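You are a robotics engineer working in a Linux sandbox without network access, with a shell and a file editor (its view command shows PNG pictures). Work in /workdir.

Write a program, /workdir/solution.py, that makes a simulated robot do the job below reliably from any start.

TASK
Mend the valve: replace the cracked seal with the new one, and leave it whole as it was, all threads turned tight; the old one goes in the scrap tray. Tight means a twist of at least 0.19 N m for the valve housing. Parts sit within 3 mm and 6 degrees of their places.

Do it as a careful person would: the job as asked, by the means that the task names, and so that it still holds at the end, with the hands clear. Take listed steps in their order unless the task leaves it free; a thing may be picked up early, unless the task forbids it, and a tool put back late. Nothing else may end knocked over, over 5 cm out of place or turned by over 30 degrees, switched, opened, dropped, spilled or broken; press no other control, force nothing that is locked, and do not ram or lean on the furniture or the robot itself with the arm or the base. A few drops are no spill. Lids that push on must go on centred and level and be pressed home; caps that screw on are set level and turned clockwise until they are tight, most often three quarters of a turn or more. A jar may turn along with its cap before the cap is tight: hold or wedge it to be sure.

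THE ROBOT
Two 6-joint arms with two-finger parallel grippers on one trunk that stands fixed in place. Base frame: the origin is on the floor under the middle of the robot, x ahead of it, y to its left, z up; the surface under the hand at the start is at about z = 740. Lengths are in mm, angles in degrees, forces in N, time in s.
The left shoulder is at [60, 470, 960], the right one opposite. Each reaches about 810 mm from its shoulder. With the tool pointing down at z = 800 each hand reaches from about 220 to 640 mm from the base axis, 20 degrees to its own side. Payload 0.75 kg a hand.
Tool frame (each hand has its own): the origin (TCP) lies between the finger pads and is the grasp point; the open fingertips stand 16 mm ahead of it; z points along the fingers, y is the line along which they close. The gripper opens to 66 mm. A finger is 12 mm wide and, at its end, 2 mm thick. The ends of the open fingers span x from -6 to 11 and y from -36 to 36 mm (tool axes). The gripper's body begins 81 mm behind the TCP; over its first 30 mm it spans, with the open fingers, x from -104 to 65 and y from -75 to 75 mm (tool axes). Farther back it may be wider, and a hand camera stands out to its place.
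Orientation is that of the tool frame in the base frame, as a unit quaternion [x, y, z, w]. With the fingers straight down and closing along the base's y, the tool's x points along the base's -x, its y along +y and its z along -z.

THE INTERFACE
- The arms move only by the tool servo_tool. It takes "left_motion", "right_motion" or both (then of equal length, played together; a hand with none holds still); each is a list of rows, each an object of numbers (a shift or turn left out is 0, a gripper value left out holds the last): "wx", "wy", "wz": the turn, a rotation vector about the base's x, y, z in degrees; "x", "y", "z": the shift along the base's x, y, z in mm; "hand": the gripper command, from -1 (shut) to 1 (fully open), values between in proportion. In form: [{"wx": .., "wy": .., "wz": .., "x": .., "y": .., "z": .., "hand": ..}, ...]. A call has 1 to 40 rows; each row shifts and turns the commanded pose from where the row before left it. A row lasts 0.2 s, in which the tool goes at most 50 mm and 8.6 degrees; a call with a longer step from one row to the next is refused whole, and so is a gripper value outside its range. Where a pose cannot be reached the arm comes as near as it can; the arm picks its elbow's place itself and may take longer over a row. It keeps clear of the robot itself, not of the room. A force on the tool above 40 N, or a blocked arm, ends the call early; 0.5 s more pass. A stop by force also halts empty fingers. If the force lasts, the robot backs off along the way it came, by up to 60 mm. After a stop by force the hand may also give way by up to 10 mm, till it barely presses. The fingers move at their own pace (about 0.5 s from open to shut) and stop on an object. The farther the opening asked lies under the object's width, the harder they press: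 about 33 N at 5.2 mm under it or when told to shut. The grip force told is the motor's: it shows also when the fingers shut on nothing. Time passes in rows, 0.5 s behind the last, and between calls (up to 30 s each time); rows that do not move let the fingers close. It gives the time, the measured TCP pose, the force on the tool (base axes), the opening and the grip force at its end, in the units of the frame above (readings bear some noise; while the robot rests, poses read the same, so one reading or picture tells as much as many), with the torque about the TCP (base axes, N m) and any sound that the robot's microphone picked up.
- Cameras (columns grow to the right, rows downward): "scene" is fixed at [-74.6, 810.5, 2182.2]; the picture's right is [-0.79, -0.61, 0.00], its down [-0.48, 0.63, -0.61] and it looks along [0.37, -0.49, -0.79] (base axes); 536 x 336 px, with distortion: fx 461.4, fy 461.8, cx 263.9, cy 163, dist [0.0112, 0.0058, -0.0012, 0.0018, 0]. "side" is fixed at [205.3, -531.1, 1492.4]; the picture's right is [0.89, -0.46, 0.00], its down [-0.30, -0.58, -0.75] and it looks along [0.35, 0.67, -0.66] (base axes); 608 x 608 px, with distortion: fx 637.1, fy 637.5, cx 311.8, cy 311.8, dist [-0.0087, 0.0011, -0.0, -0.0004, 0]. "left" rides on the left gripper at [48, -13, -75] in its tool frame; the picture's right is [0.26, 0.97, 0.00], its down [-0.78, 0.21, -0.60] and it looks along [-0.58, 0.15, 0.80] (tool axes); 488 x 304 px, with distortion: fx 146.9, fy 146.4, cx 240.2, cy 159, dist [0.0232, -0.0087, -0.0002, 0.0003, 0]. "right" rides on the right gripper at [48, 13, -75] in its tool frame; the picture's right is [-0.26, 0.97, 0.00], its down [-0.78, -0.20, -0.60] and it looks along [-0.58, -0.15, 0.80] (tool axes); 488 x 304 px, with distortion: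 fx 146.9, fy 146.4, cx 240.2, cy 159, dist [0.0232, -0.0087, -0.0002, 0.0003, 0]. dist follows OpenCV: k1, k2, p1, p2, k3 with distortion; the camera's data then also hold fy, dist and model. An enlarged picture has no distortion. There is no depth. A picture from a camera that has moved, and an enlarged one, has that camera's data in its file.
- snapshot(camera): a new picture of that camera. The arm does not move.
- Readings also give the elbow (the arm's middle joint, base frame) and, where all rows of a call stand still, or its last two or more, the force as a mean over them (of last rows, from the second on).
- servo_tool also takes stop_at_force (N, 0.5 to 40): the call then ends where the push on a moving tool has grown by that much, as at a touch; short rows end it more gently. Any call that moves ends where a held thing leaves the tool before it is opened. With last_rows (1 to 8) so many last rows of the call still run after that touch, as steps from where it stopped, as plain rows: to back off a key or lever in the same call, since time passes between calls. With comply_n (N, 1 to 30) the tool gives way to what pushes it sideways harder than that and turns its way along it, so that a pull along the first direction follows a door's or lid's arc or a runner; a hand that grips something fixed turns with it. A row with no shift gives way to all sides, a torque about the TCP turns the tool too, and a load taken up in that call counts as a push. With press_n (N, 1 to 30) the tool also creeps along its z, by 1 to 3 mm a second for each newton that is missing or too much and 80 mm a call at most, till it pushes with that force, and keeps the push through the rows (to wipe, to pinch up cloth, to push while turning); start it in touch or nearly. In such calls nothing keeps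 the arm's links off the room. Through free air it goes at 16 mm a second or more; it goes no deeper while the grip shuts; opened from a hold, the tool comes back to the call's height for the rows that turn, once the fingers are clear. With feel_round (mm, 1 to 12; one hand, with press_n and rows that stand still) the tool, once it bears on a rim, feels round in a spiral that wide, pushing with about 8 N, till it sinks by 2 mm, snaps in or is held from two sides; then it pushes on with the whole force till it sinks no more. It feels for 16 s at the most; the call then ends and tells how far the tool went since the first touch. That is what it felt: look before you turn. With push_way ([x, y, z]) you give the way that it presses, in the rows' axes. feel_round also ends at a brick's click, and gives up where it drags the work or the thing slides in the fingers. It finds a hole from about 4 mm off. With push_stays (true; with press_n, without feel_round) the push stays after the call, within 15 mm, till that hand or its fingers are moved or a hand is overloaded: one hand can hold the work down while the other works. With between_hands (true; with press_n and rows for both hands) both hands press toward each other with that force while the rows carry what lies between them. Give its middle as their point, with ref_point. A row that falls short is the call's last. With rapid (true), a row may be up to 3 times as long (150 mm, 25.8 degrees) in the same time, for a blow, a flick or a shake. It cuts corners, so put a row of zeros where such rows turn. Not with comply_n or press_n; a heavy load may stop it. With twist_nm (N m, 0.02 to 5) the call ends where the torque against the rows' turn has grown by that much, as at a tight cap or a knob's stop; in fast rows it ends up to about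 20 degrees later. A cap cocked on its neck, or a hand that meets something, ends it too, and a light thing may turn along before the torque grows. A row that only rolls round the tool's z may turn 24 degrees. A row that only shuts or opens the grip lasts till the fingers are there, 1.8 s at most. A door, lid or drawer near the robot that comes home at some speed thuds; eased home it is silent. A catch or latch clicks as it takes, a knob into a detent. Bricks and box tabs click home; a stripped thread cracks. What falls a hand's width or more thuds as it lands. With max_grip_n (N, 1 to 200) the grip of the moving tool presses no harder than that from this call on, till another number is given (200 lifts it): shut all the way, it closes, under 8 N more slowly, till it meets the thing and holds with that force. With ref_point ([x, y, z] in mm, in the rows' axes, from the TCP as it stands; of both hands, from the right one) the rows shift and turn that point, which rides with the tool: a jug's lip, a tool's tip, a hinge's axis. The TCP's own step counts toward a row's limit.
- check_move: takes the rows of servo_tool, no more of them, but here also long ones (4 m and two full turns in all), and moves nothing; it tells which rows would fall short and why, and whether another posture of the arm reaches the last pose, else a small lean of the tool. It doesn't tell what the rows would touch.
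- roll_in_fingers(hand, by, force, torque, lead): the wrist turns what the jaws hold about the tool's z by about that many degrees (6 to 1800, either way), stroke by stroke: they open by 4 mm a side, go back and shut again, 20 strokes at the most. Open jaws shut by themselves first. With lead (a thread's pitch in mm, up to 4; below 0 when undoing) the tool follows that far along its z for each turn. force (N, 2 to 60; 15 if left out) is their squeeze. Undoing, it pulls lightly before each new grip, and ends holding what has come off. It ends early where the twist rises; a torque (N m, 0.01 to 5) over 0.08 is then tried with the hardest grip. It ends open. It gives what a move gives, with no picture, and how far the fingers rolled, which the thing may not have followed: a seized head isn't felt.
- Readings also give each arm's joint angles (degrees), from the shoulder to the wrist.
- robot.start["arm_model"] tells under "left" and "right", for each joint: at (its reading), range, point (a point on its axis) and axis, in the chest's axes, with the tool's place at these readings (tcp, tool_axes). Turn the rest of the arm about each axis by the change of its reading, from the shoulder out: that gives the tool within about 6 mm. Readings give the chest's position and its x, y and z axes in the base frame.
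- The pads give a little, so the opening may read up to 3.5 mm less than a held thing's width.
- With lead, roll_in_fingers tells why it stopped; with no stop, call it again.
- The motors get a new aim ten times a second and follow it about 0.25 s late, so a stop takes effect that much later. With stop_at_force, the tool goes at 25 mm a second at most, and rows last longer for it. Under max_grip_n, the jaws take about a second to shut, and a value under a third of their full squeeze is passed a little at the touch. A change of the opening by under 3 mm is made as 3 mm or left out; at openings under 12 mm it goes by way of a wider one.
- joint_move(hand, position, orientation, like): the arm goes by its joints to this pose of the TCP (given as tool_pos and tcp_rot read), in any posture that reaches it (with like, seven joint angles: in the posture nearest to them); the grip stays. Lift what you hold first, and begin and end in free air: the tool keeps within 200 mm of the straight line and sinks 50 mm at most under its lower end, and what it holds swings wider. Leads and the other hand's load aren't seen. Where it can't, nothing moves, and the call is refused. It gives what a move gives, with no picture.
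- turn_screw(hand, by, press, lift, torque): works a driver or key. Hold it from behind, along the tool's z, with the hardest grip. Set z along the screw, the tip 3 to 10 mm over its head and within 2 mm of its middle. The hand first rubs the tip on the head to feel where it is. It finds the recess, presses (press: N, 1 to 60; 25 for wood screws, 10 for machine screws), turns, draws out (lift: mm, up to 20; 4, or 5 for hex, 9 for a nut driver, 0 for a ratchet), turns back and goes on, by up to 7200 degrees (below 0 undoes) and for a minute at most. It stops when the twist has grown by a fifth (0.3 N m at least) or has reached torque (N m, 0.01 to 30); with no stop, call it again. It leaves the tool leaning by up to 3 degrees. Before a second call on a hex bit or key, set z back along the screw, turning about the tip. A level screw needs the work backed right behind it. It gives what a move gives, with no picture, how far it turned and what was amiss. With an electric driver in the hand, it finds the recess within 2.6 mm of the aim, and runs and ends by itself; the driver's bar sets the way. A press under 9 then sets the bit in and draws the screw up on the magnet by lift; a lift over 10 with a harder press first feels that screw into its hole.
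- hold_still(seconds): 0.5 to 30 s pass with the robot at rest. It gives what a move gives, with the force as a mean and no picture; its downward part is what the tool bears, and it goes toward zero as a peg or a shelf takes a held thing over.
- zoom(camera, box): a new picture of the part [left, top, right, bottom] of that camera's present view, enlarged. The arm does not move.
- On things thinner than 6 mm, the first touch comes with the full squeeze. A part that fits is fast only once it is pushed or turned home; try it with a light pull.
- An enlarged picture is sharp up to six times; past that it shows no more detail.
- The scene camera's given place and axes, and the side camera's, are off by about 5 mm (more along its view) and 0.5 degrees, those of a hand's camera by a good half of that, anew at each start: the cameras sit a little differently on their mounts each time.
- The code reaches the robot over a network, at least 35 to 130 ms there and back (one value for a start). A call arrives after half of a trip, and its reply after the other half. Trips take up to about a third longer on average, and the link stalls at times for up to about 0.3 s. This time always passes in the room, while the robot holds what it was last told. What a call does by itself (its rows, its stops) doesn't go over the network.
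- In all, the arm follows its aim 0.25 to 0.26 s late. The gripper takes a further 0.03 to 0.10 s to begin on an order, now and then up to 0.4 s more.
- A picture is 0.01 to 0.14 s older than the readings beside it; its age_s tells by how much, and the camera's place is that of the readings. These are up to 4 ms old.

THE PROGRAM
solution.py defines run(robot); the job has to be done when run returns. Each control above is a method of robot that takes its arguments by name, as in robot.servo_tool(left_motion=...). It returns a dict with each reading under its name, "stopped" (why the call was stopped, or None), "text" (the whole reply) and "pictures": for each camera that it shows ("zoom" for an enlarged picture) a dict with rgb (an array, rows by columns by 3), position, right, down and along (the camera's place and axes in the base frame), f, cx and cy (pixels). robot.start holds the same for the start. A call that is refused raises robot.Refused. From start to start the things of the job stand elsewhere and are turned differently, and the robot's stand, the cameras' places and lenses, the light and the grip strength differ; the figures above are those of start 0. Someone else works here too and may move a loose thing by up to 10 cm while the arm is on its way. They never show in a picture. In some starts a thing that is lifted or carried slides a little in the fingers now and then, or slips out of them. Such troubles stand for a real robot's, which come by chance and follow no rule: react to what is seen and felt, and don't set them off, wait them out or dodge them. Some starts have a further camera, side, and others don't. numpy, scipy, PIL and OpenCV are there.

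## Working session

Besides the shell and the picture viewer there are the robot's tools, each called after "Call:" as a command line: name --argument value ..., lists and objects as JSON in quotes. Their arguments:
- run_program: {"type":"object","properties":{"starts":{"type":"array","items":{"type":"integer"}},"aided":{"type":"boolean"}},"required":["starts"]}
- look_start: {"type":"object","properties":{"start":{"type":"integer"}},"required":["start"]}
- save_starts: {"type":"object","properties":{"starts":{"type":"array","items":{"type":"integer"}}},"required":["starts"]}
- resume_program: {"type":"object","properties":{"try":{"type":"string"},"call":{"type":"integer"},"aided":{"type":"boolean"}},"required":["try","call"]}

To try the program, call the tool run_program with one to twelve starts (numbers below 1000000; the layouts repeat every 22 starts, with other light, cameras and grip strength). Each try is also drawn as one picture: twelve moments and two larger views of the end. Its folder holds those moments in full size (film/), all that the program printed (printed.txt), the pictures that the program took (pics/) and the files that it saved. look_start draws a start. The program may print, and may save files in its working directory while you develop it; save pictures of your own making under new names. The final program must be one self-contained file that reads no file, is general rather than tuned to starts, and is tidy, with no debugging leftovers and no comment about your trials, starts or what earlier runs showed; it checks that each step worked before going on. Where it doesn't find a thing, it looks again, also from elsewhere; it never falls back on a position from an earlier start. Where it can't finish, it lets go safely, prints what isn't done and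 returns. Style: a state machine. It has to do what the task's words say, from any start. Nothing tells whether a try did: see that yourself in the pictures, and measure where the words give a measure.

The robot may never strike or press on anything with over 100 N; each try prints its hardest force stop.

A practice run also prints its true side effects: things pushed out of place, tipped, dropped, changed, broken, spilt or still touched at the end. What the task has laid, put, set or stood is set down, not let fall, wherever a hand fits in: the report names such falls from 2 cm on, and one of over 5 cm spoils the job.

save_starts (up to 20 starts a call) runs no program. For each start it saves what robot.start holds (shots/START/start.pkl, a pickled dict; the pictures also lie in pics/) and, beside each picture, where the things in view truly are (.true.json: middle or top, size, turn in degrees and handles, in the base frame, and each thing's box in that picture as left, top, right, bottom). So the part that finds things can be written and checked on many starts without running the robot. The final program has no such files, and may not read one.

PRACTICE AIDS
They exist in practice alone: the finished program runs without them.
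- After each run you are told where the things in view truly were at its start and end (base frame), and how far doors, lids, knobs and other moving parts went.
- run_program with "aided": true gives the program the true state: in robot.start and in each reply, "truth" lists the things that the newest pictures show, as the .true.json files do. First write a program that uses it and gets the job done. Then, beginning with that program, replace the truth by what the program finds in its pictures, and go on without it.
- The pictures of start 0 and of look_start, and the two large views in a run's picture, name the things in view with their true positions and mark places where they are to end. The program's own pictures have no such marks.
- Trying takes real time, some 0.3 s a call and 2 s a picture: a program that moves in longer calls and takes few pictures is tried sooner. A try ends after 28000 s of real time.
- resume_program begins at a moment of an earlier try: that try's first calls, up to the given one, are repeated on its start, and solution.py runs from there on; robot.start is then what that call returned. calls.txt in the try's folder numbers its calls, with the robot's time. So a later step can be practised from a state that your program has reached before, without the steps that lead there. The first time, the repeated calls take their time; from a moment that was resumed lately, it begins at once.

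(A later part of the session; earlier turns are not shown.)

```bash
cd /workdir; sed -n 310,610p p7_job.py; cat p8_run.txt
```

```text
                      30, free=False)
            if hand.heard("pop"):
                break
        hand.move(raised(start, 28), 30, free=False)
        if not hand.gauge(self.lid, self.valve, [96, 116]) or self.lid.level > 103:
            self.lid.put(self.valve, pose(96 * UP))
            hand.move(start, 20, free=False, stop_at_force=24)
            hand.release(self.piston, along(self.piston.place, funnel.seat))
            raise Trouble("the lid comes off with the funnel")
        hand.measure(funnel)

    def park(self):
        hand = self.left
        self.set_down(hand, self.free_spot(hand.held, self.parking, [hand], [(MEETING, 180)]))

    def lift_stack(self):
        hand, piston = self.left, self.piston
        hand.approach(self.valve, 29, 5, self.lean)
        hand.grasp(piston, self.lean)
        if self.lid.carrier is self.valve:
            self.lid.put(piston, pose(self.lid.seat * UP))
        goal = raised(hand.place, 117 - piston.spot[2] + TABLE)
        if hand.shove(self.valve, raised(hand.place, 14), 35, 3) > 5 or hand.slide(self.valve, goal, 20) > 5:
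            raise Trouble("the piston does not come out")

    def hand_over(self):
        left, right, piston = self.left, self.right, self.piston
        left.go(left.carrying(pose(MEETING), left.axes_at(MEETING)), 80)
        left.measure(piston)
        right.swing(pose(RIGHT_TURNING, right.axes_at(RIGHT_TURNING, 80)), FINGERS_LEVEL)
        axes = right.axes_at(MEETING, LEVEL)
        ahead = unit(axes[:, 2] * [1, 1, 0])
        for back, shift, tip in ((100, 45, 3), (65, 8, 3), (35, 4, 2)):
            right.straight(pose(piston.spot - back * ahead + 7 * UP, axes), back)
            view, fit = right.fit(piston, shift, tip, underside(piston))
            if fit.share < 0.6:
                raise Trouble("the piston's foot does not show")
            right.learn(view, fit, piston.place, [1, 1, 1, 1, 1, 50])
            piston.leave(left, view.camera @ fit.T)
        for back in (22, -5):
            right.straight(pose(piston.spot - back * ahead + 6.5 * UP, axes), 30)
        right.close_on(piston, 32)
        left.release(right)
        left.rise(piston.top + 25)

    def strip(self):
        hand, piston = self.left, self.piston
        ring = piston.riders[-1]
        twist = (bearing(self.right.shoulder - MEETING) - bearing(MEETING - hand.shoulder)) % 180 - 90
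        self.present(hand.axes_at(MEETING, twist=twist))
        hand.go(hand.over(piston, piston.height + 25, twist=twist))
        hand.measure(piston)
        if self.askew and ring.soft:
            self.flatten(ring, twist)
        # At its seat the seal can be held only by the very fingertips, so it is taken anew a little higher.
        level = ring.level + 9 if ring.soft and ring.level < ring.seat + 4 else piston.height + 10
        axis, way, self.askew = piston.place[:3, 2], level - ring.level, True
        hand.grasp(ring, twist=twist)
        if ring.soft:
            short = hand.shove(piston, pose(axis * way) @ hand.place, 18, 4, 11)
        else:
            hand.straight(turned_about(hand.place, ring.spot, -11 * axis), 30, free=False)
            short = hand.slide(piston, pose(axis * way) @ hand.place, 20)
        if short > 5:
            raise Trouble(f"the {ring.name} sticks on the tube")
        self.askew = False
        if level < piston.height:
            self.let_go_on(piston, level)
        else:
            hand.measure(ring)

    def pass_old_seal(self):
        hand, right = self.left, self.right
        self.step_aside()
        self.set_down(hand, self.free_spot(hand.held, np.array([330, 0, TABLE]), [hand, right]))

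    def start_seal(self):
        hand, seal, piston = self.left, self.new, self.piston
        if not hand.held:
            self.step_aside()
            lean = hand.lean_for(seal.spot + 20 * UP)
            if seal.carrier is self.stand:
                hand.approach(self.stand, 43, 10, lean)
            hand.pick(seal, lean)
        lean = 180 - tilt(seal.offset)
        axes = hand.axes_at(MEETING, lean, -lean)
        self.present(axes)
        self.bring_over(piston, piston.height, axes)
        if self.push_to(piston, piston.height - 16, axes, 20) > 3:
            raise Trouble("the new seal does not go on the tube")
        hand.release(piston, along(piston.place, piston.height - 16))
        hand.rise(piston.top + 25)

    def thread_collar(self):
        piston, collar = self.piston, self.collar
        axes = self.left.axes_at(MEETING)
        self.put_on_tube(collar, axes)
        self.slide_to(piston, self.new.level + 4, axes)
        short = self.push_to(piston, collar.seat + 3, axes, 28, 2.5)
        level = self.let_go_on(piston, collar.seat + 2 + short)
        self.new.put(piston, pose((level - 4) * UP))
        if level >= collar.seat + 20:
            raise Trouble("the collar does not push the seal down")

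    def thread_float(self):
        level, axes = self.collar.level + self.collar.height, self.left.axes_at(MEETING)
        self.put_on_tube(self.float, axes)
        if self.let_go_on(self.piston, level + self.slide_to(self.piston, level, axes)) > level + 4:
            raise Trouble("the float sticks on the tube")

    def take_stack(self):
        left, piston = self.left, self.piston
        self.present(left.axes_at(MEETING))
        left.go(left.over(piston, piston.height + 25, self.lean))
        left.measure(piston)
        left.grasp(piston, self.lean)
        self.turn_right_down()

    def lower_stack(self):
        hand, valve = self.left, self.valve
        axes = hand.axes_at(valve.spot, self.lean)
        self.bring_over(valve, 102, axes)
        if self.slide_to(valve, 29, axes) > 4:
            raise Trouble("the piston sticks in the housing")
        hand.release(valve, along(valve.place, 29))
        hand.rise(valve.top + 25)

    def press_seal(self):
        piston, ring = self.piston, self.float
        self.press_on(ring, 29, ring.level - ring.seat + 5, 24)
        if self.check_level(ring, piston, ring.seat) > ring.seat + 1.2:
            raise Trouble("the new seal does not go home")
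        for part in piston.riders:
            part.put(piston, pose(part.seat * UP))
        self.left.snapped = False
        self.done.add("seal home")

    def fit_lid(self):
        axes = self.left.axes_at(self.valve.spot, self.lean)
        self.put_on_tube(self.lid, axes)
        if self.let_go_on(self.valve, self.ease_in(97, 131, axes)) > LOOSELY_ON:
            raise Trouble("the lid does not sit in the housing")

    def press_lid(self):
        self.snap_home(self.lid, 40, 6, 96)
        self.done.add("lid home")

    def fit_funnel(self):
        axes = self.left.axes_at(self.valve.spot, self.lean)
        self.put_on_tube(self.funnel, axes)
        self.ease_in(126, 129, axes)
        if self.let_go_on(self.piston, 97) > LOOSELY_ON:
            raise Trouble("the funnel does not sit in the tube")

    def press_funnel(self):
        self.snap_home(self.funnel, 26, 14, self.funnel.seat)
        self.done.add("funnel home")

    def tighten_housing(self):
        hand, housing, valve = self.left, self.housing, self.valve
        lean = hand.lean_for(valve.spot + 190 * UP)
        hand.approach(valve, 15, 3, lean)
        hand.reach_down(housing, housing.tips, lean)
        idle = hand.twist
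        hand.close_on(housing)
        start = hand.place
        for angle in range(1, 60):
            hand.straight(turned_about(start, valve.spot, -angle * UP), 30, free=False)
            if hand.twist - idle > TIGHT:
                self.done.add("housing tight")
                break
        hand.jaws(66)
        hand.rise(valve.top + 25)
        if "housing tight" not in self.done:
            raise Trouble("the housing is not tight yet")

    def scrap_seal(self):
        left, hand, tray, seal = self.left, self.right, self.tray, self.old
        if not hand.held and hand.distance(seal.spot) > max(REACH, left.distance(seal.spot)):
            self.rest(hand)
            return self.fetch(seal)
        self.rest(left)
        lean = max(hand.lean_for(point + 45 * UP) for point in (tray.spot, seal.spot))
        if not hand.held:
            for above, shift in ((120, 25), (70, 6)):
                hand.approach(tray, above, shift, hand.lean_for(tray.spot + (tray.height + above) * UP))
            hand.pick(seal, lean)
        hand.approach(tray, 18, 6, lean)
        twist = (bearing(tray.place[:3, 0]) - bearing(tray.spot - hand.shoulder) + 90) % 180 - 90
        hand.lay(tray, raised(tray.place, TRAY_FLOOR + 3), twist)
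        if not self.look_in_tray():
            raise Trouble("the cracked seal does not show in the tray")

    def leave(self):
        self.rest(self.left)
        self.rest(self.right)
        self.done.add("hands clear")

    # The states that deal with troubles.

    def recover(self):
        """Gets the hands free of the work."""
        left, right, part = self.left, self.right, self.left.held
        self.track_seal()
        if not right.held and right.q[4] < -10:
            self.turn_right_down()
        work = self.piston if right.held is self.piston else self.valve
        if part and np.linalg.norm((part.spot - work.spot)[:2]) < 20 and part.bottom < work.top + 5:
            depth = work.top - part.bottom
            if part is not self.piston and depth > (4 if part is self.lid else 14):
                self.let_go_on(work, (inv(work.place) @ part.place)[2, 3])
            elif left.shove(work, raised(left.place, depth + 10), 30, 3) > 8:
                raise Trouble(f"the {part.name} does not come free")
        for hand in (left, right):
            if not hand.held:
                hand.jaws(min(max(hand.width, 22) + 8, 66))
                here = hand.place[:3, 3]
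                hand.rise(max(hand.clear_height(here, here) + 10, min(here[2] + 20, max(here[2], TABLE + 190))))
                hand.jaws(66)

    def find_lost(self):
        """Looks for a thing where it may have dropped back to, and then on the table."""
        left, right, piston, thing = self.left, self.right, self.piston, self.lost
        for work in (piston, self.valve, self.stand):
            if work is not thing and work.carrier and np.linalg.norm((thing.spot - work.spot)[:2]) < 40:
                if self.find_on(work, thing):
                    return
        if thing is self.old and np.linalg.norm((thing.spot - self.tray.spot)[:2]) < 130 and self.look_in_tray():
            return
        self.step_aside()
        hands = [hand for hand in (left, right) if hand.held is not piston]
        for hand in sorted(hands, key=lambda hand: hand.distance(thing.spot)):
            if hand.search(thing, self.new if thing is self.stand else thing, thing.spot):
                return
            self.rest(hand)
        raise Trouble(f"the {thing.name} is not found")

    def find_on(self, work, thing):
        hand, piston, valve = self.left, self.piston, self.valve
        if work is piston and piston.carrier is self.right:
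            hand.go(hand.over(piston, piston.height + 45))
            hand.measure(piston, bare=True)
        else:
            hand.approach(valve if work is piston else work, 45, 5, hand.lean_for(work.spot + (work.height + 65) * UP))
        if work is self.stand:
            return hand.gauge(thing, work, [20])
        if work is piston:
            return thing is not self.lid and hand.gauge(thing, piston, range(thing.seat, piston.height, 12))
        if self.lid.carrier is piston and thing is piston:
            self.lid.put(valve, pose(96 * UP))
        return hand.gauge(thing, valve, [29, 40] if thing is piston else [96, 108, 120])

    def stand_up(self):
        """Lays a fallen part where there is room, and there tips it up by a quarter turn at most."""
        hand, part = self.left, self.fallen
        tip = min((fall[0] for fall in part.falls), key=lambda tip: abs(tip - tilt(part.place)))
        ahead, swing = bearing(part.spot - hand.shoulder), min(tip if tip < 180 else tip - part.falls[0][0], 90)
        way = bearing(part.place[:3, 2]) if tip < 180 else ahead + 90
        twist = (way - ahead + 90) % 180 - 90
        away, side = np.cos(np.radians(way - ahead - twist)) > 0, np.copysign(90, twist)
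        rooms = [(other.spot, other.radius + 160) for other in self.table.riders if other is not part]
        spot = self.free_spot(part, self.parking, [hand], rooms + [(TABLE * UP, 450)], (290, 440))[:3, 3]
        yaw = bearing(spot - hand.shoulder) + side
        way = yaw if away else yaw + 180
        self.step_aside()
        try:
            hand.pick_fallen(part, ahead + twist, 0)
            hand.lay(self.table, part.lying(spot, tip, way), side)
            hand.pick_fallen(part, yaw, swing * (-4 if away else 5) / 9)
            hand.lay(self.table, part.lying(spot, tip - swing, way), side)
        finally:
            part.lose()

    def give_up(self):
        """Sets down what the hands hold and draws them back."""
        left, right = self.left, self.right

        def empty_left():
            if left.held:
                self.park()

        def empty_right():
            if right.held is self.piston and not left.held:
                self.take_stack()
            elif right.held is self.old:
                self.set_down(right, self.free_spot(self.old, right.place[:3, 3], [right]))

        for step in (self.recover, empty_left, empty_right, empty_left, self.leave):
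            try:
                step()
            except self.troubles as trouble:
                print(f"while letting go: {trouble}")
        print("not done:", ", ".join(goal for goal in GOALS if goal not in self.done))


def run(robot):
    job, failures = Job(robot), Counter()
    state = job.next_state()
    for _ in range(200):
        try:
            state()
            state = job.next_state()
        except job.troubles as trouble:
            print(f"{state.__name__}: {trouble}")
            failures[state.__name__] += 1
            if failures[state.__name__] > 6:
                break
            state = job.recover
        if state is None:
            print("the valve is mended")
            return
    job.give_up()
```

```bash
cd /workdir; cat p3_things.py; cat xlib.py exp.py
```

```text
# ---------------------------------------------------------------- the things of the job

TABLE = 740.0
HERE = np.eye(4)


def both_fingers(points):
    return [Block("black", np.array(points, float) * [1, side, 1]) for side in (1, -1)]


# The hand's frame is the tool's, moved to the middle between the fingertips.
TIPS = pose([3.6, 0, 16])
FINGER_ENDS = both_fingers([(x, y, 0) for x in (-5, 5) for y in (0.1, 1.7)]
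                           + [(15.1, 6, -54), (15.7, 25.2, -54), (-24.3, 5.4, -54), (-24, 22, -54)])
KNUCKLES = both_fingers([(x, y, z) for x, z in ((15, -54), (19, -60), (21, -72), (16, -84), (-32, -84), (-30, -66))
                         for y in (6, 27)])


def fingers(shapes, width):
    return [(shape, pose([0, side * width / 2, 0])) for shape, side in zip(shapes, (1, -1))]


def placed(body, T):
    return [(shape, T @ place) for shape, place in body]


def solid(colour, corners, light=1.0):
    return [(Turned(colour, corners, light), HERE)]


def lining(colour, radius, height):
    """The shaded wall of a bore."""
    return solid(colour, [(radius - 0.03, 0), (radius, 0), (radius, height + 0.01), (radius - 0.03, height + 0.01)], 0.5)


def hollow(colour, radius, height):
    """A dark round opening."""
    return solid(colour, [(0, height), (radius, height), (radius, height + 0.02), (0, height + 0.02)], 0.4)


class Thing:
    """Something rigid, with its origin in the middle of its underside, that rides on a carrier.

    tips is the height at which the fingertips take it, width how wide it is there, seat its height on the piston.
    falls lists the other ways in which it can lie: the tilt, and the height and width of the band to take it by.
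    """

    def __init__(self, name, colour, radius, height, shapes, tips=0, width=0, seat=0, falls=()):
        self.name, self.colour, self.radius, self.height, self.shapes = name, colour, radius, height, shapes
        self.tips, self.width, self.seat, self.falls = tips, width, seat, falls
        self.carrier, self.offset, self.riders, self.fixed = None, HERE, [], False

    @property
    def place(self):
        return self.offset if self.carrier is None else self.carrier.place @ self.offset

    @property
    def spot(self):
        return self.place[:3, 3]

    @property
    def soft(self):
        return "seal" in self.name

    @property
    def round(self):
        return isinstance(self.shapes[0][0], Turned)

    @property
    def shadow(self):
        """The dark table seen through its bore."""
        deep = self.name in ("lid", "float", "collar")
        return solid(self.colour, [(0, 0), (12.8, 0), (12.8, 0.02), (0, 0.02)], 0.5) if deep else []

    @property
    def top(self):
        return apply(self.place, self.corners())[:, 2].max()

    @property
    def bottom(self):
        return apply(self.place, self.corners())[:, 2].min()

    @property
    def level(self):
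        """Its height on its carrier."""
        return self.offset[2, 3]

    def lying(self, spot, tip, way):
        """Its pose on the table with its middle over the spot, tipped so far toward this bearing."""
        axes = turn(tip * heading(way + 90))
        lowest = (self.shapes[-1][0].a @ [-np.sin(np.radians(tip)), np.cos(np.radians(tip))]).min()
        return pose([*(spot - axes[:, 2] * self.height / 2)[:2], TABLE - lowest], axes)

    def put(self, carrier, offset):
        if carrier is not self.carrier:
            if self.carrier is not None:
                self.carrier.riders.remove(self)
            if carrier is not None:
                carrier.riders.append(self)
        self.carrier, self.offset = carrier, offset

    def leave(self, carrier, place):
        self.put(carrier, inv(carrier.place) @ place)

    def lose(self):
        if not self.fixed:
            self.put(None, self.place)

    def body(self, without=None):
        return self.shapes + [piece for rider in self.riders if rider is not without
                              for piece in placed(rider.body(without), rider.offset)]

    def corners(self):
        """Points round the thing and its riders, in its own frame."""
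        own = [self.radius * heading(a) + z * UP for a in range(0, 360, 45) for z in (0, self.height)]
        return np.vstack([own] + [apply(rider.offset, rider.corners()) for rider in self.riders])


def make_valve():
    block = [(slab("wood", 62, 62, 3, [(0, 0, 1.1), (0, 19.8, 1.4)]), HERE)]
    base = solid("grey", [(0, 19.8), (42.1, 19.8), (42.1, 25.8, 0.8), (25.7, 25.8), (25.7, 35), (20.5, 35),
                          (20.5, 47, 0.8), (16.5, 47), (16.5, 29), (0, 29)])
    return Thing("valve", "wood", 88, 20, block + base)


def make_stand():
    return Thing("stand", "wood", 32, 27, solid("wood", [(0, 0), (32, 0), (32, 7.5, 0.8), (17, 7.5), (17, 20, 1),
                                                         (11, 20), (11, 27, 1.5), (0, 27)]))


def make_tray():
    p = slab("yellow", 50, 65, 10, [(0, 0, 2), (0, 25, 1)]).points
    floor_and_walls = (p[:, 2] < 4, p[:, 0] < 0, p[:, 0] > 0, p[:, 1] < 0, p[:, 1] > 0)
    return Thing("scrap tray", "yellow", 78, 25, [(Block("yellow", p[part]), HERE) for part in floor_and_walls])


def make_housing():
    return Thing("housing", "white", 29.5, 76, lining("white", 26.5, 76)
                 + solid("white", [(26.5, 0), (29.46, 0, 0.5), (29.46, 76, 0.7), (26.5, 76)]), 62, 59)


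def make_piston():
    return Thing("piston", "white", 16, 106, hollow("white", 8.9, 106)
                 + solid("white", [(0, 0), (16.1, 0, 1), (16.1, 18), (12.13, 18), (12.13, 106, 1.2), (0, 106)]), 89, 24)


def make_seal(name, colour, tips):
    return Thing(name, colour, 25, 4, solid(colour, [(12.55, 0), (25.05, 0, 1.05), (25.05, 4, 1.05), (12.55, 4)]),
                 tips, 50, 18)


def make_collar():
    return Thing("collar", "orange", 22, 16, lining("orange", 12.8, 16)
                 + solid("orange", [(12.8, 0), (22.1, 0, 0.6), (22.1, 3.4, 0.8), (17.1, 3.4), (17.1, 16, 1.2),
                                    (12.8, 16)]), 6.5, 34, 22, [(112, 2, 44), (180, 2, 44)])


def make_float():
    return Thing("float", "blue", 24, 24, lining("blue", 12.8, 24)
                 + solid("blue", [(12.8, 0), (24, 0, 2), (24, 24, 2), (12.8, 24)]), 7, 48, 38, [(90, 12, 48)])


def make_lid():
    return Thing("lid", "grey", 29.5, 18, lining("grey", 13, 18)
                 + solid("grey", [(13, 0), (26, 0), (26, 6), (29.45, 6), (29.45, 18, 2.3), (13, 18)]), 8.5, 59, 62,
                 [(90, 11, 59), (180, 11, 59)])


def make_funnel():
    return Thing("funnel", "green", 19, 38, hollow("green", 16.6, 38)
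                 + solid("green", [(0, 0), (8.8, 0), (8.8, 10), (12.7, 10), (12.7, 24), (19, 34.5), (19, 38, 0.5),
                                   (0, 38)]), 23, 34.5, 96, [(76, 35, 37), (180, 17, 25.4)])


def underside(piston):
    """The piston's dark bore and its lowest ring as they show from below, against any light background."""
    foot = hollow("black", 9, -0.05) + solid("table", [(0, 0), (16.1, 0, 1), (16.1, 18), (0, 18)])
    return foot + [piece for ring in piston.riders[:1] for piece in placed(ring.shapes, ring.offset)]


import pickle, io, sys, copyreg, os
np.set_printoptions(precision=2,suppress=True,linewidth=200)
LOG=[]; HIST=[]; DEV=dict(n=0,quiet=False)
def keep(view,tag,fit=None,**k):
    LOG.append(dict(tag=tag,rgb=view.rgb,f=view.f,c=view.c,dist=view.dist,hidden=view.hidden,camera=view.camera,marks=getattr(fit,'marks',None),good=getattr(fit,'good',None),**k))
def flush(): open('hist.txt','w').write('\n'.join(HIST)); pickle.dump(LOG,open('log.pkl','wb'))
class Counted:
    def __init__(s,robot): s.r=robot; s.start=robot.start; s.Refused=robot.Refused
    def __getattr__(s,k):
        if k.startswith('__') or k=='r': raise AttributeError(k)
        f=getattr(s.r,k)
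        def g(*a,**kw):
            DEV['n']+=1; r=f(*a,**kw)
            if 'truth' in r and r.get('pictures'): DEV['truth']={t['name']:t for t in r['truth'] if 'centre' in t}
            if 't' in r: HIST.append('%d t%.1f %s '%(DEV['n'],r['t'],k[:5])+' | '.join('%s F%s w%.1f'%(np.array(r[h+'_tool_pos'])-[0,0,740],np.array(r[h+'_wrist_force']).round(),r[h+'_gripper_width']) for h in ('left','right')))
            snd=[l for l in r['text'].split('\n') if l.startswith('heard')]
            if snd or r.get('stopped') or 'out of reach' in r['text']: print('   ! call',DEV['n'],k,snd or '',(r.get('stopped') or '')[:90],'REACH' if 'out of reach' in r['text'] else '')
            return r
        return g
NAMES={'piston':'valve piston','new seal':'new seal','cracked seal':'cracked seal','collar':'backing collar','float':'valve float','housing':'valve housing','lid':'housing lid','funnel':'overflow funnel','stand':'seal stand','scrap tray':'scrap tray','valve':'valve housing'}
def miss(thing,T):
    t=DEV.get('truth',{}).get(NAMES[thing.name])
    if not t: return ''
    return 'err %s tilt %.1f/%d'%((apply(T,[0,0,64 if thing.name=='valve' else thing.height/2])-t['centre']).round(1),tilt(T),t['tilt'])
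_fit=Hand.fit
def logged_fit(self,thing,*a,**k):
    view,fit=_fit(self,thing,*a,**k); keep(view,'%s %s %.2f'%(self.side[0],thing.name,fit.share),fit,T=fit.T,guess=thing.place,n=DEV['n'])
    if not DEV['quiet']: print('   #%d %s %s %.2f n%d'%(len(LOG)-1,self.side[0],thing.name,fit.share,fit.count),gap(view.camera@fit.T,thing.place).round(1)[:5],miss(thing,view.camera@fit.T))
    return view,fit
Hand.fit=logged_fit
_shove=Hand.shove
def logged_shove(self,*a,**k):
    n=DEV['n']; p=a[0].spot; r=_shove(self,*a,**k)
    if not DEV['quiet']: print('   shove',DEV['n']-n,'calls, short %.1f'%r,'F',F(self),'work moved',(a[0].spot-p).round(1))
    return r
Hand.shove=logged_shove
def tr(a,*names):
    T={t['name']:t for t in a.robot.snapshot(camera=a.side).get('truth',[]) if 'centre' in t}
    return ' '.join('%s%s/%d/y%d'%(n,np.array(t['centre']).astype(int),t['tilt'],t['yaw']) for n in names for k,t in T.items() if k.endswith(n))
def F(a): return np.array(a.reply[a.side+'_wrist_force'])
def status(a,tag=''):
    H=a.place; print(tag,'t',a.reply['t'],H[:3,3].round(1),'q',a.q.round(),'F',F(a),'M',a.reply[a.side+'_moment'],'w',a.width)
def snap(a,tag,pts=None): keep(a.look(pts),tag)
class P(pickle.Pickler):
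    def persistent_id(s,o):
        if isinstance(o,Counted): return 'robot'
        if isinstance(o,type) and globals().get(o.__name__) is o and o.__module__==Hand.__module__: return o.__name__
def save(name,obj):
    f=io.BytesIO(); P(f).dump((obj,DEV['n'])); open(name+'.pkl','wb').write(f.getvalue())
def restore(robot,path):
    u=pickle.Unpickler(open(path,'rb')); c=Counted(robot); u.persistent_load=lambda k: c if k=='robot' else globals()[k]
    obj,DEV['n']=u.load(); return obj
def run(robot):
    out=sys.stdout; sys.stdout=f=open('full.txt','w'); end='END ok'
    try: test(robot)
    except Exception as e:
        import traceback; traceback.print_exc(file=f); end='END %r'%e+('' if isinstance(e,Trouble) else str([(t.name,t.lineno) for t in traceback.extract_tb(e.__traceback__)][2:]))
    finally:
        flush(); f.close(); sys.stdout=out; L=open('full.txt').read().split('\n')
        print('\n'.join([l[:220] for l in L if l.startswith(('>>','TROUBLE')) and not ('mis' in DEV and 'not where it was' in l)]+[l for l in L if l.startswith('==')][-1:]+[end]))
def setup(robot): return Job(Counted(robot))
_learn=Arm.learn
def logged_learn(self,*a):
    r=_learn(self,*a)
    if self.surprise>20 or not r: print('   surprise %.0f'%self.surprise,r)
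    return r
Arm.learn=logged_learn
def resume(robot,tr,call):
    import glob
    j,name=restore(robot,glob.glob('/workdir/runs/%s*/cp%d.pkl'%(tr,call))[0])
    for t,m in ((j.lid,make_lid),(j.collar,make_collar),(j.float,make_float),(j.funnel,make_funnel)): t.falls=m().falls
    for t in (j.old,j.new,j.piston,j.stand,j.tray,j.valve,j.housing): t.falls=()
    j.old.tips=-8; j.askew=getattr(j,'askew',False)
    return j,getattr(j,name)
def drive(j,state=None,until=None):
    state=state or j.next_state()
    while state is not None:
        print('==',state.__name__,'call',DEV['n'],'t',j.left.reply['t']); save('cp%d'%DEV['n'],(j,state.__name__))
        if state.__name__==until: break
        try: state(); state=j.next_state()
        except (Trouble,j.left.robot.Refused) as e:
            import traceback
            print('TROUBLE',state.__name__,'call',DEV['n'],e,[t.name for t in traceback.extract_tb(e.__traceback__)][2:5]); DEV['tr']=DEV.get('tr',0)+1
            if DEV['tr']>DEV.get('most',8):
                print('== give_up'); j.give_up(); raise
            state=j.recover
_gauge=Hand.gauge
def logged_gauge(self,ring,carrier,heights):
    r=_gauge(self,ring,carrier,heights); print('   gauge',ring.name,r,'%.1f'%ring.level,miss(ring,ring.place)); return r
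Hand.gauge=logged_gauge
_close=Hand.close_on
def logged_close(self,thing,*a,**k):
    z=self.place[:3,3]-thing.spot; f=F(self)
    try: return _close(self,thing,*a,**k)
    finally:
        if not DEV['quiet']: print('   close',thing.name,'at',z.round(1),'->',(self.place[:3,3]-thing.spot).round(1),'w',self.width,'F',f,F(self))
Hand.close_on=logged_close
def trace(a,*names,every=1):
    send=a.send; p=a.partner
    def g(*x,**k):
        r=send(*x,**k)
        if DEV['n']%every==0: print('>>',DEV['n'],(a.place[:3,3]-[0,0,TABLE]).round().astype(int),F(a).round().astype(int),a.width,'|',(p.place[:3,3]-[0,0,TABLE]).round().astype(int),F(p).round().astype(int),'rel %.1f'%(a.place-p.place)[2,3],tr(a,*names) if names else '')
        return r
    a.send=g
def untrace(a): del a.send
def resync(j,robot):
    for a in (j.left,j.right): a.take_reading(robot.start); a.lose_aim()
_fallen=Hand.sight_fallen
def logged_fallen(self,thing,spot):
    global best_fit
    b=best_fit; got=[]
    def bf(view,*a): f=b(view,*a); got.append((view,f)); return f
    best_fit=bf
    try: r=_fallen(self,thing,spot)
    finally: best_fit=b
    v,f=max(got,key=lambda g:g[1].share*g[1].sound); keep(v,'%s %s fallen %.2f'%(self.side[0],thing.name,f.share),f,T=f.T,n=DEV['n'],spot=spot)
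    print('   #%d fallen'%(len(LOG)-1),thing.name,r,' '.join('%d'%(100*f.share*f.sound) for v,f in got),miss(thing,v.camera@f.T)); return r
Hand.sight_fallen=logged_fallen
def upset(j,part,tips):
    hand=j.left; home=part.place; spot=part.spot.copy()
    rooms=[(o.spot,o.radius+160) for o in j.table.riders if o is not part]
    spot=j.free_spot(part,j.parking,[hand],rooms+[(TABLE*UP,450)],(290,440))[:3,3]; print('>> spot',spot)
    hand.pick(part); hand.lay(j.table,pose(spot))
    yaw=bearing(spot-hand.shoulder)+90; last=0
    for tip in tips:
        if last==0:
            hand.approach(part,30,4); hand.go(hand.over(part,part.height+25,tip/2,90)); hand.grasp(part,tip/2,90); hand.rise(hand.place[2,3]+30)
        else: hand.pick_fallen(part,yaw,(tip-last)/2)
        hand.lay(j.table,part.lying(spot,tip,yaw),90); last=tip
        print('>> upset',tr(hand,NAMES[part.name]))
    return home
def misremember(j,part):
    if part.carrier is j.table and part.name not in DEV.setdefault('mis',[]):
        DEV['mis'].append(part.name); a=np.random.default_rng(int(abs(part.spot[0])*1000)).uniform(0,360)
        p=part.spot+95*heading(a); p[0]=max(p[0],280); part.put(j.table,pose(p)); DEV['most']=DEV.get('most',8)+1; DEV['lost']=DEV['n']
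_pick=Hand.pick
def pick(self,thing,lean=0):
    misremember(DEV['job'],thing); return _pick(self,thing,lean)
Hand.pick=pick
_fl=Job.find_lost
def find_lost(self):
    t=self.lost; n=DEV['n']; _fl(self); print('>> found',t.name,DEV['n']-n,'calls',miss(t,t.place))
Job.find_lost=find_lost
def test(robot):
    DEV['job']=j=setup(robot); drive(j)
```

```bash
cd /workdir; cat p2_vision.py
```

```text
# ---------------------------------------------------------------- shapes

COLOURS = dict(table=(105, 130, 152), wood=(200, 155, 88), grey=(118, 120, 124), white=(215, 212, 206),
               green=(45, 150, 58), blue=(35, 100, 190), orange=(225, 110, 30), red=(210, 55, 35),
               black=(35, 35, 36), yellow=(225, 175, 68))
GROUNDS = ("table", "white")  # what may show behind the things


def log_colour(name, light=1.0):
    return np.log(light * np.array(COLOURS[name]) + 10)


def rounded(corners):
    """An outline of (radius, height[, rounding]) corners as a polygon."""
    at = np.array([c[:2] for c in corners], float)
    points = []
    for i, corner in enumerate(corners):
        size = corner[2] if len(corner) > 2 else 0
        before, after = unit(at[i - 1] - at[i]), unit(at[(i + 1) % len(at)] - at[i])
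        for t in (0, 1 / 3, 2 / 3, 1) if size > 0 else (0,):
            bow = ((1 - t) ** 2 * before + t ** 2 * after) / ((1 - t) ** 2 + t ** 2 + 2 ** 0.5 * t * (1 - t))
            points.append(at[i] + max(size, 0) * bow)
    return np.array(points)


class Turned:
    """A solid turned about its z axis; its outline runs anticlockwise in the (radius, height) plane."""

    def __init__(self, colour, corners, light=1.0):
        self.colour = log_colour(colour, light)
        self.a = rounded(corners)
        self.ab = np.roll(self.a, -1, 0) - self.a
        self.n = unit(self.ab)[:, ::-1] * [1, -1]
        self.n_before = np.roll(self.n, 1, 0)
        bend = self.n_before[:, 0] * self.n[:, 1] - self.n_before[:, 1] * self.n[:, 0]
        self.ridges = np.flatnonzero((bend > 1e-6) & (self.a[:, 0] > 0.1))
        self.middle = (self.a[:, 1].min() + self.a[:, 1].max()) / 2 * UP
        self.size = np.hypot(self.a[:, 0], self.a[:, 1] - self.middle[2]).max()

    def contour(self, eye, step):
        """Points, tangents and outward directions of the silhouette seen from eye."""
        found = []
        for i in self.ridges:
            r, z = self.a[i]
            angle = np.linspace(0, 2 * np.pi, int(max(16, 2 * np.pi * r / step)), endpoint=False)
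            out = np.stack([np.cos(angle), np.sin(angle), 0 * angle], 1)
            p = r * out + z * UP
            n1, n2 = (n[0] * out + n[1] * UP for n in (self.n_before[i], self.n[i]))
            k = ((eye - p) * n1).sum(1) * ((eye - p) * n2).sum(1) < 0
            found.append((p[k], np.cross(UP, out[k]), (n1 + n2)[k]))
        rho, phi = max(np.hypot(*eye[:2]), 1e-6), np.arctan2(eye[1], eye[0])
        for a, ab, n in zip(self.a, self.ab, self.n):
            length = np.linalg.norm(ab)
            if n[0] < 0.1 or length < 3:
                continue
            cos = (a[0] - n[1] * (eye[2] - a[1]) / n[0]) / rho
            if abs(cos) > 0.97:
                continue
            count = int(length * np.sqrt(1 - cos ** 2) * rho / np.linalg.norm(eye - a[1] * UP) / step) + 1
            u = (np.arange(count)[:, None] + 0.5) / count
            for angle in (phi + np.arccos(cos), phi - np.arccos(cos)):
                plane = np.array([[np.cos(angle), np.sin(angle), 0], UP])
                found.append(((a + u * ab) @ plane, 0 * u + ab @ plane / length, 0 * u + n @ plane))
        return map(np.vstack, zip(*found))

    def hit(self, eye, rays):
        """How far each unit ray goes till it meets the solid."""
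        far = np.full(len(rays), np.inf)
        near = (self.middle - eye) @ (self.middle - eye) - (rays @ (self.middle - eye)) ** 2 < self.size ** 2
        d = rays[near]
        nr, nz = self.n.T
        k, dz = (self.n * self.a).sum(1) - nz * eye[2], d[:, 2:] * nz
        A = nr ** 2 * (d[:, :2] ** 2).sum(1)[:, None] - dz ** 2
        B = nr ** 2 * (d[:, :2] @ eye[:2])[:, None] + k * dz
        C = nr ** 2 * (eye[:2] @ eye[:2]) - k ** 2
        with np.errstate(all="ignore"):
            root = np.sqrt(np.where(np.abs(nr) < 1e-6, 0, B * B - A * C))
            for t in ((-B - root) / A, (-B + root) / A):
                r = np.hypot(eye[0] + t * d[:, :1], eye[1] + t * d[:, 1:2]) - self.a[:, 0]
                z = eye[2] + t * d[:, 2:] - self.a[:, 1]
                u = (r * self.ab[:, 0] + z * self.ab[:, 1]) / (self.ab ** 2).sum(1)
                on = (t > 0) & (u >= 0) & (u <= 1) & (np.abs(r * nr + z * nz) < 0.01)
                far[near] = np.minimum(far[near], np.where(on, t, np.inf).min(1, initial=np.inf))
        return far


class Block:
    """The convex solid round some points."""

    def __init__(self, colour, points):
        self.colour = log_colour(colour)
        self.points = np.asarray(points, float)
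        hull = ConvexHull(self.points)
        self.middle = self.points.mean(0)
        self.planes = np.unique(hull.equations.round(6), axis=0)
        face, side = np.nonzero(hull.neighbors > np.arange(len(hull.neighbors))[:, None])
        self.ends = self.points[np.stack([hull.simplices[face, (side + i) % 3] for i in (1, 2)])]
        self.faces = hull.equations[np.stack([face, hull.neighbors[face, side]])]

    def contour(self, eye, step):
        facing = self.faces @ np.r_[eye, 1]
        found = [np.zeros((3, 0, 3))]
        for i in np.flatnonzero(facing[0] * facing[1] < 0):
            a, b = self.ends[:, i]
            count = int(np.linalg.norm(np.cross(b - a, unit(eye - a))) / step)
            u = (np.arange(count)[:, None] + 0.5) / max(count, 1)
            found.append((a + u * (b - a), 0 * u + unit(b - a), 0 * u + self.faces[:, i, :3].sum(0)))
        return map(np.vstack, zip(*found))

    def hit(self, eye, rays):
        rate = rays @ self.planes[:, :3].T
        with np.errstate(all="ignore"):
            t = -(self.planes @ np.r_[eye, 1]) / rate
        first, last = np.where(rate < 0, t, 0).max(1), np.where(rate > 0, t, np.inf).min(1)
        return np.where((first < last) & (first > 0), first, np.inf)


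def slab(colour, half_x, half_y, corner, corners):
    """A box with rounded upright edges; corners give its side as (inset, height[, rounding])."""
    side = rounded([(-9, corners[0][1])] + [(-c[0],) + tuple(c[1:]) for c in corners] + [(-9, corners[-1][1])])
    return Block(colour, [[sx * (half_x - corner + (corner + r) * np.cos(a)),
                           sy * (half_y - corner + (corner + r) * np.sin(a)), z]
                          for r, z in side[1:-1] for sx in (1, -1) for sy in (1, -1)
                          for a in np.radians([0, 30, 60, 90])])


# ---------------------------------------------------------------- fitting shapes to pictures

class View:
    """A picture with its lens, the camera's pose as read, and a mask of what the fingers hide."""

    def __init__(self, picture):
        self.rgb = picture["rgb"]
        self.f = np.array([picture["f"], picture.get("fy", picture["f"])], float)
        self.c = np.array([picture["cx"], picture["cy"]], float)
        self.dist = np.array(picture.get("dist", np.zeros(5)), float)
        axes = np.stack([picture["right"], picture["down"], picture["along"]], 1)
        self.read = pose(picture["position"], Rotation.from_matrix(axes).as_matrix())
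        self.camera = self.read
        self.soft = cv2.GaussianBlur(self.rgb.astype(np.float32), (0, 0), 0.6)
        self.hidden = np.zeros(self.rgb.shape[:2], np.uint8)

    def project(self, points):
        """Pixels of points given in the camera's frame."""
        xy = points[..., :2] / np.maximum(points[..., 2:], 1e-3)
        x, y, r2 = xy[..., :1], xy[..., 1:], np.minimum((xy ** 2).sum(-1, keepdims=True), 4)
        k1, k2, p1, p2 = self.dist[:4]
        skew = np.concatenate([2 * p1 * x * y + p2 * (r2 + 2 * x * x), p1 * (r2 + 2 * y * y) + 2 * p2 * x * y], -1)
        return (xy * (1 + k1 * r2 + k2 * r2 * r2) + skew) * self.f + self.c

    def rays(self, uv):
        d = np.concatenate([(uv - self.c) / self.f, np.ones(uv.shape[:-1] + (1,))], -1)
        for _ in range(4 if self.dist.any() else 0):
            d[..., :2] += (uv - self.project(d)) / self.f
        return unit(d)

    def free(self, uv):
        h, w = self.hidden.shape
        u, v = np.moveaxis(np.round(np.clip(uv, -9, 9999)).astype(int), -1, 0)
        inside = (u >= 2) & (u < w - 2) & (v >= 2) & (v < h - 2)
        return inside & (self.hidden[np.clip(v, 0, h - 1), np.clip(u, 0, w - 1)] == 0)

    def sample(self, uv):
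        uv = uv.astype(np.float32)
        return cv2.remap(self.soft, uv[..., 0], uv[..., 1], cv2.INTER_LINEAR, borderMode=cv2.BORDER_REPLICATE)

    def pale(self):
        """Takes the deepest saturation out, since an empty colour channel draws the edges inward."""
        self.soft = np.maximum(self.soft, 0.3 * self.soft.max(-1, keepdims=True))

    def hide(self, scene, margin):
        """Masks convex solids (shape, pose in the camera's frame), widened by margin radians."""
        mask = np.zeros_like(self.hidden)
        for shape, T in scene:
            uv = np.clip(self.project(apply(T, shape.points)), -2e4, 2e4)
            cv2.fillConvexPoly(mask, cv2.convexHull(np.round(uv).astype(np.int32)), 1)
        size = 2 * int(margin * self.f[0] + 0.5) + 1
        self.hidden |= cv2.dilate(mask, cv2.getStructuringElement(cv2.MORPH_ELLIPSE, (size, size)))


def cast(scene, rays):
    """Which of the scene's (shape, pose) each ray meets first (-1: none), and how far off."""
    far = np.stack([np.full(len(rays), 1e9)] + [s.hit(inv(T)[:3, 3], rays @ T[:3, :3]) for s, T in scene])
    return far.argmin(0) - 1, far.min(0)


def outline(view, scene, count):
    """Visible edges of the scene's first count shapes: points, pixels, normals and the colour steps they may show."""
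    found = []
    for i, (shape, T) in enumerate(scene[:count]):
        eye = inv(T)[:3, 3]
        p, along, out = shape.contour(eye, 4 * np.linalg.norm(eye - shape.middle) / view.f[0])
        p, along, out = apply(T, p), along @ T[:3, :3].T, out @ T[:3, :3].T
        away = unit(np.cross(along, p))
        away *= np.sign((away * out).sum(1))[:, None]
        uv = view.project(p)
        n = unit(view.project(p + 0.05 * along) - uv)[:, ::-1] * [1, -1]
        n *= np.sign((n * (view.project(p + 0.05 * away) - uv)).sum(1))[:, None]
        k = (p[:, 2] > 10) & view.free(uv - 2 * n) & view.free(uv + 2 * n)
        found.append((p[k], uv[k], n[k], np.full(k.sum(), i)))
    p, uv, n, owner = map(np.concatenate, zip(*found))
    probes = uv[:, None] + np.array([-2.2, -0.7, 1.0, 2.5])[:, None] * n[:, None]
    who, far = (a.reshape(-1, 4) for a in cast(scene, view.rays(probes.reshape(-1, 2))))
    colour = np.array([[shape.colour for shape, _ in scene] + [log_colour(ground)] for ground in GROUNDS])[:, who]
    changes = np.diff(colour[0], axis=1).any(-1)
    behind = far - np.linalg.norm(p, axis=1)[:, None]
    k = (who[:, 1] == owner) & (np.abs(behind[:, 1]) < 10) & (behind[:, 2] > -6) & (changes == [0, 1, 0]).all(1)
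    return p[k], uv[k], n[k], colour[:, k, 2] - colour[:, k, 1]


def unshaded(step):
    return step - 0.6 * step.mean(-1, keepdims=True)


def find_edges(view, uv, n, steps, reach):
    """How far along each normal an edge with an expected colour step lies, and whether there is one."""
    t = np.arange(-reach - 3, reach + 3.01, 0.5)
    at = uv[:, None] + t[:, None] * n[:, None]
    line = view.sample(at)
    logs, want, t = np.log(line + 10), unshaded(steps)[:, :, None], t[6:-6]
    seen = unshaded(logs[:, 9:-3] - logs[:, 3:-9])
    size = np.maximum(np.linalg.norm(want, axis=-1), 0.01)
    along = (seen * want).sum(-1) / size
    across = np.sqrt(np.maximum((seen ** 2).sum(-1) - along ** 2, 0))
    score = view.free(at[:, 6:-6]) * ((along - 0.4 * across) / size).max(0)
    best, rows = (score * (1 - 0.35 * (t / reach) ** 2)).argmax(1), np.arange(len(uv))
    there = (score[rows, best] > 0.2) & (best > 0) & (best < len(t) - 1)
    window = line[rows[:, None], best[:, None] + np.arange(1, 12)]
    slope = (np.diff(window, axis=1) * (window[:, 8] - window[:, 2])[:, None]).sum(-1)
    slope = np.maximum(slope - 0.35 * np.maximum(slope.max(1, keepdims=True), 0), 0)
    return t[best] + slope @ np.arange(-2.25, 2.3, 0.5) / (slope.sum(1) + 1e-9), there


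def pixel_rates(view, p, n, pivot):
    """How edges move along their normals as the body shifts and turns about pivot."""
    g = np.concatenate([n * view.f, -(n * view.f * p[:, :2] / p[:, 2:]).sum(1, keepdims=True)], 1) / p[:, 2:]
    return np.concatenate([g, np.radians(np.cross(p - pivot, g))], 1)


class Fit:
    """The pose in the camera's frame at which a body's edges lie on those of the picture.

    body is a list of (shape, pose in the body), others one of (shape, pose in the camera's frame);
    spread gives how far the guess may be off, along and about the body's own axes; start is a pose to refine.
    """

    def __init__(self, view, body, guess, spread, others=(), start=None):
        axes = np.kron(np.eye(2), guess[:3, :3])
        prior = axes @ np.diag(1 / np.asarray(spread, float) ** 2) @ axes.T
        self.T, self.info, self.share, self.count = guess, prior, 0.0, 0
        scale = view.f[0] / np.linalg.norm(guess[:3, 3])
        widest, blur = np.clip(1.3 * max(spread[:3]) * scale, 10, 40), np.clip(0.3 * scale, 1, 2)
        if start is not None:
            self.T, widest = start, 8
        for reach in np.round(np.geomspace(widest, 3, int(2.3 * np.log(widest / 3)) + 2)):
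            scene = [(shape, self.T @ place) for shape, place in body] + list(others)
            p, uv, n, steps = outline(view, scene, len(body))
            if len(p) < 8:
                self.share, self.count = 0.0, 0
                break
            t, there = find_edges(view, uv, n, steps, reach)
            J, x, dx = pixel_rates(view, p, n, self.T[:3, 3]), gap(self.T, guess), np.zeros(6)
            for limit in np.geomspace(1.2 * reach, max(reach / 3, blur), 6):
                w = there * np.maximum(1 - ((t - J @ dx) / limit) ** 2, 0) ** 2 / (limit / 2) ** 2
                self.info = (J.T * w) @ J + prior
                dx = np.linalg.solve(self.info, (J.T * w) @ t - prior @ x)
            self.T = nudged(self.T, dx)
            self.good = there & (np.abs(t - J @ dx) < 1.2 * blur)
            self.share, self.count = self.good.mean(), self.good.sum()
            self.marks = uv + n * (J @ dx)[:, None]

    @property
    def merit(self):
        return self.share * self.count

    @property
    def sound(self):
        return self.share > 0.42 and self.count >= 30


def best_fit(view, body, guess, spread, others=()):
    """The fit from the guess; where that is poor, the best of those from tipped and shifted guesses."""
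    best = Fit(view, body, guess, spread, others)
    flat, near = [*spread[:2], 0.01, 0.01, 0.01, spread[5]], np.r_[np.minimum(spread[:3], 12), spread[3:]]
    tipped = [guess @ pose(axes=turn(spread[3] * heading(angle))) for angle in range(0, 360, 90) if spread[3] >= 4]
    shifted = [pose(radius * heading(angle)) @ guess for radius in np.arange(spread[0], 6, -14)[::-1]
               for angle in np.linspace(0, 360, max(8, int(radius / 2)), endpoint=False)]
    for i, other in enumerate([guess] + tipped + shifted):
        if best.share > 0.78 and best.count > 40:
            break
        start = Fit(view, body, other, flat if i <= len(tipped) else near, others).T
        best = max(best, Fit(view, body, guess, spread, others, start), key=lambda fit: fit.merit)
    return best


# The least and the most hue, saturation and brightness of each colour, with the table's set to what it should be.
TINTS = dict(red=((-20, 0.5, 0.3), (19, 1, 9)), orange=((19, 0.5, 0.5), (55, 1, 9)),
             yellow=((30, 0.5, 0.4), (68, 1, 9)), green=((95, 0.25, 0.2), (178, 1, 9)),
             blue=((195, 0.5, 0.5), (230, 1, 9)), black=((-60, 0, 0), (300, 0.3, 0.62)),
             grey=((150, 0, 0.55), (270, 0.235, 1.15)), white=((-60, 0, 1.05), (300, 0.22, 9)))
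BENCH = np.array([[200, -600], [720, 800]])  # the corners of the part of the table that the hands can use


def patches(view, colour, height):
    """The middles and widths of the patches of this colour over the bench, taken to lie at this height."""
    eye = view.camera[:3, 3]
    rays = view.rays(np.indices(view.hidden.shape, float)[::-1].transpose(1, 2, 0)) @ view.camera[:3, :3].T
    points = (eye + rays * (height - eye[2]) / np.minimum(rays[..., 2:], -1e-3))[..., :2].astype(np.float32)
    bench = (view.hidden == 0) & ((BENCH[0] < points) & (points < BENCH[1])).all(-1)
    bluish = bench & (view.soft[..., 2] > 1.05 * view.soft[..., 0])
    if not bluish.any():
        return
    balance = np.divide(COLOURS["table"], max(COLOURS["table"])) / (np.median(view.soft[bluish], 0) + 1e-3)
    hsv = cv2.cvtColor(view.soft * balance.astype(np.float32), cv2.COLOR_RGB2HSV)
    hsv[..., 0] = (hsv[..., 0] + 60) % 360 - 60
    mask = cv2.inRange(hsv, *TINTS[colour]) * bench
    mask = cv2.morphologyEx(cv2.morphologyEx(mask, cv2.MORPH_CLOSE, np.ones((3, 3))), cv2.MORPH_OPEN, np.ones((2, 2)))
    for border in cv2.findContours(mask, cv2.RETR_EXTERNAL, cv2.CHAIN_APPROX_NONE)[0]:
        if len(border) >= 16:
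            middle, sides, _ = cv2.minAreaRect(points[border[:, 0, 1], border[:, 0, 0]])
            yield np.r_[middle, height], np.sqrt(np.prod(sides))
```

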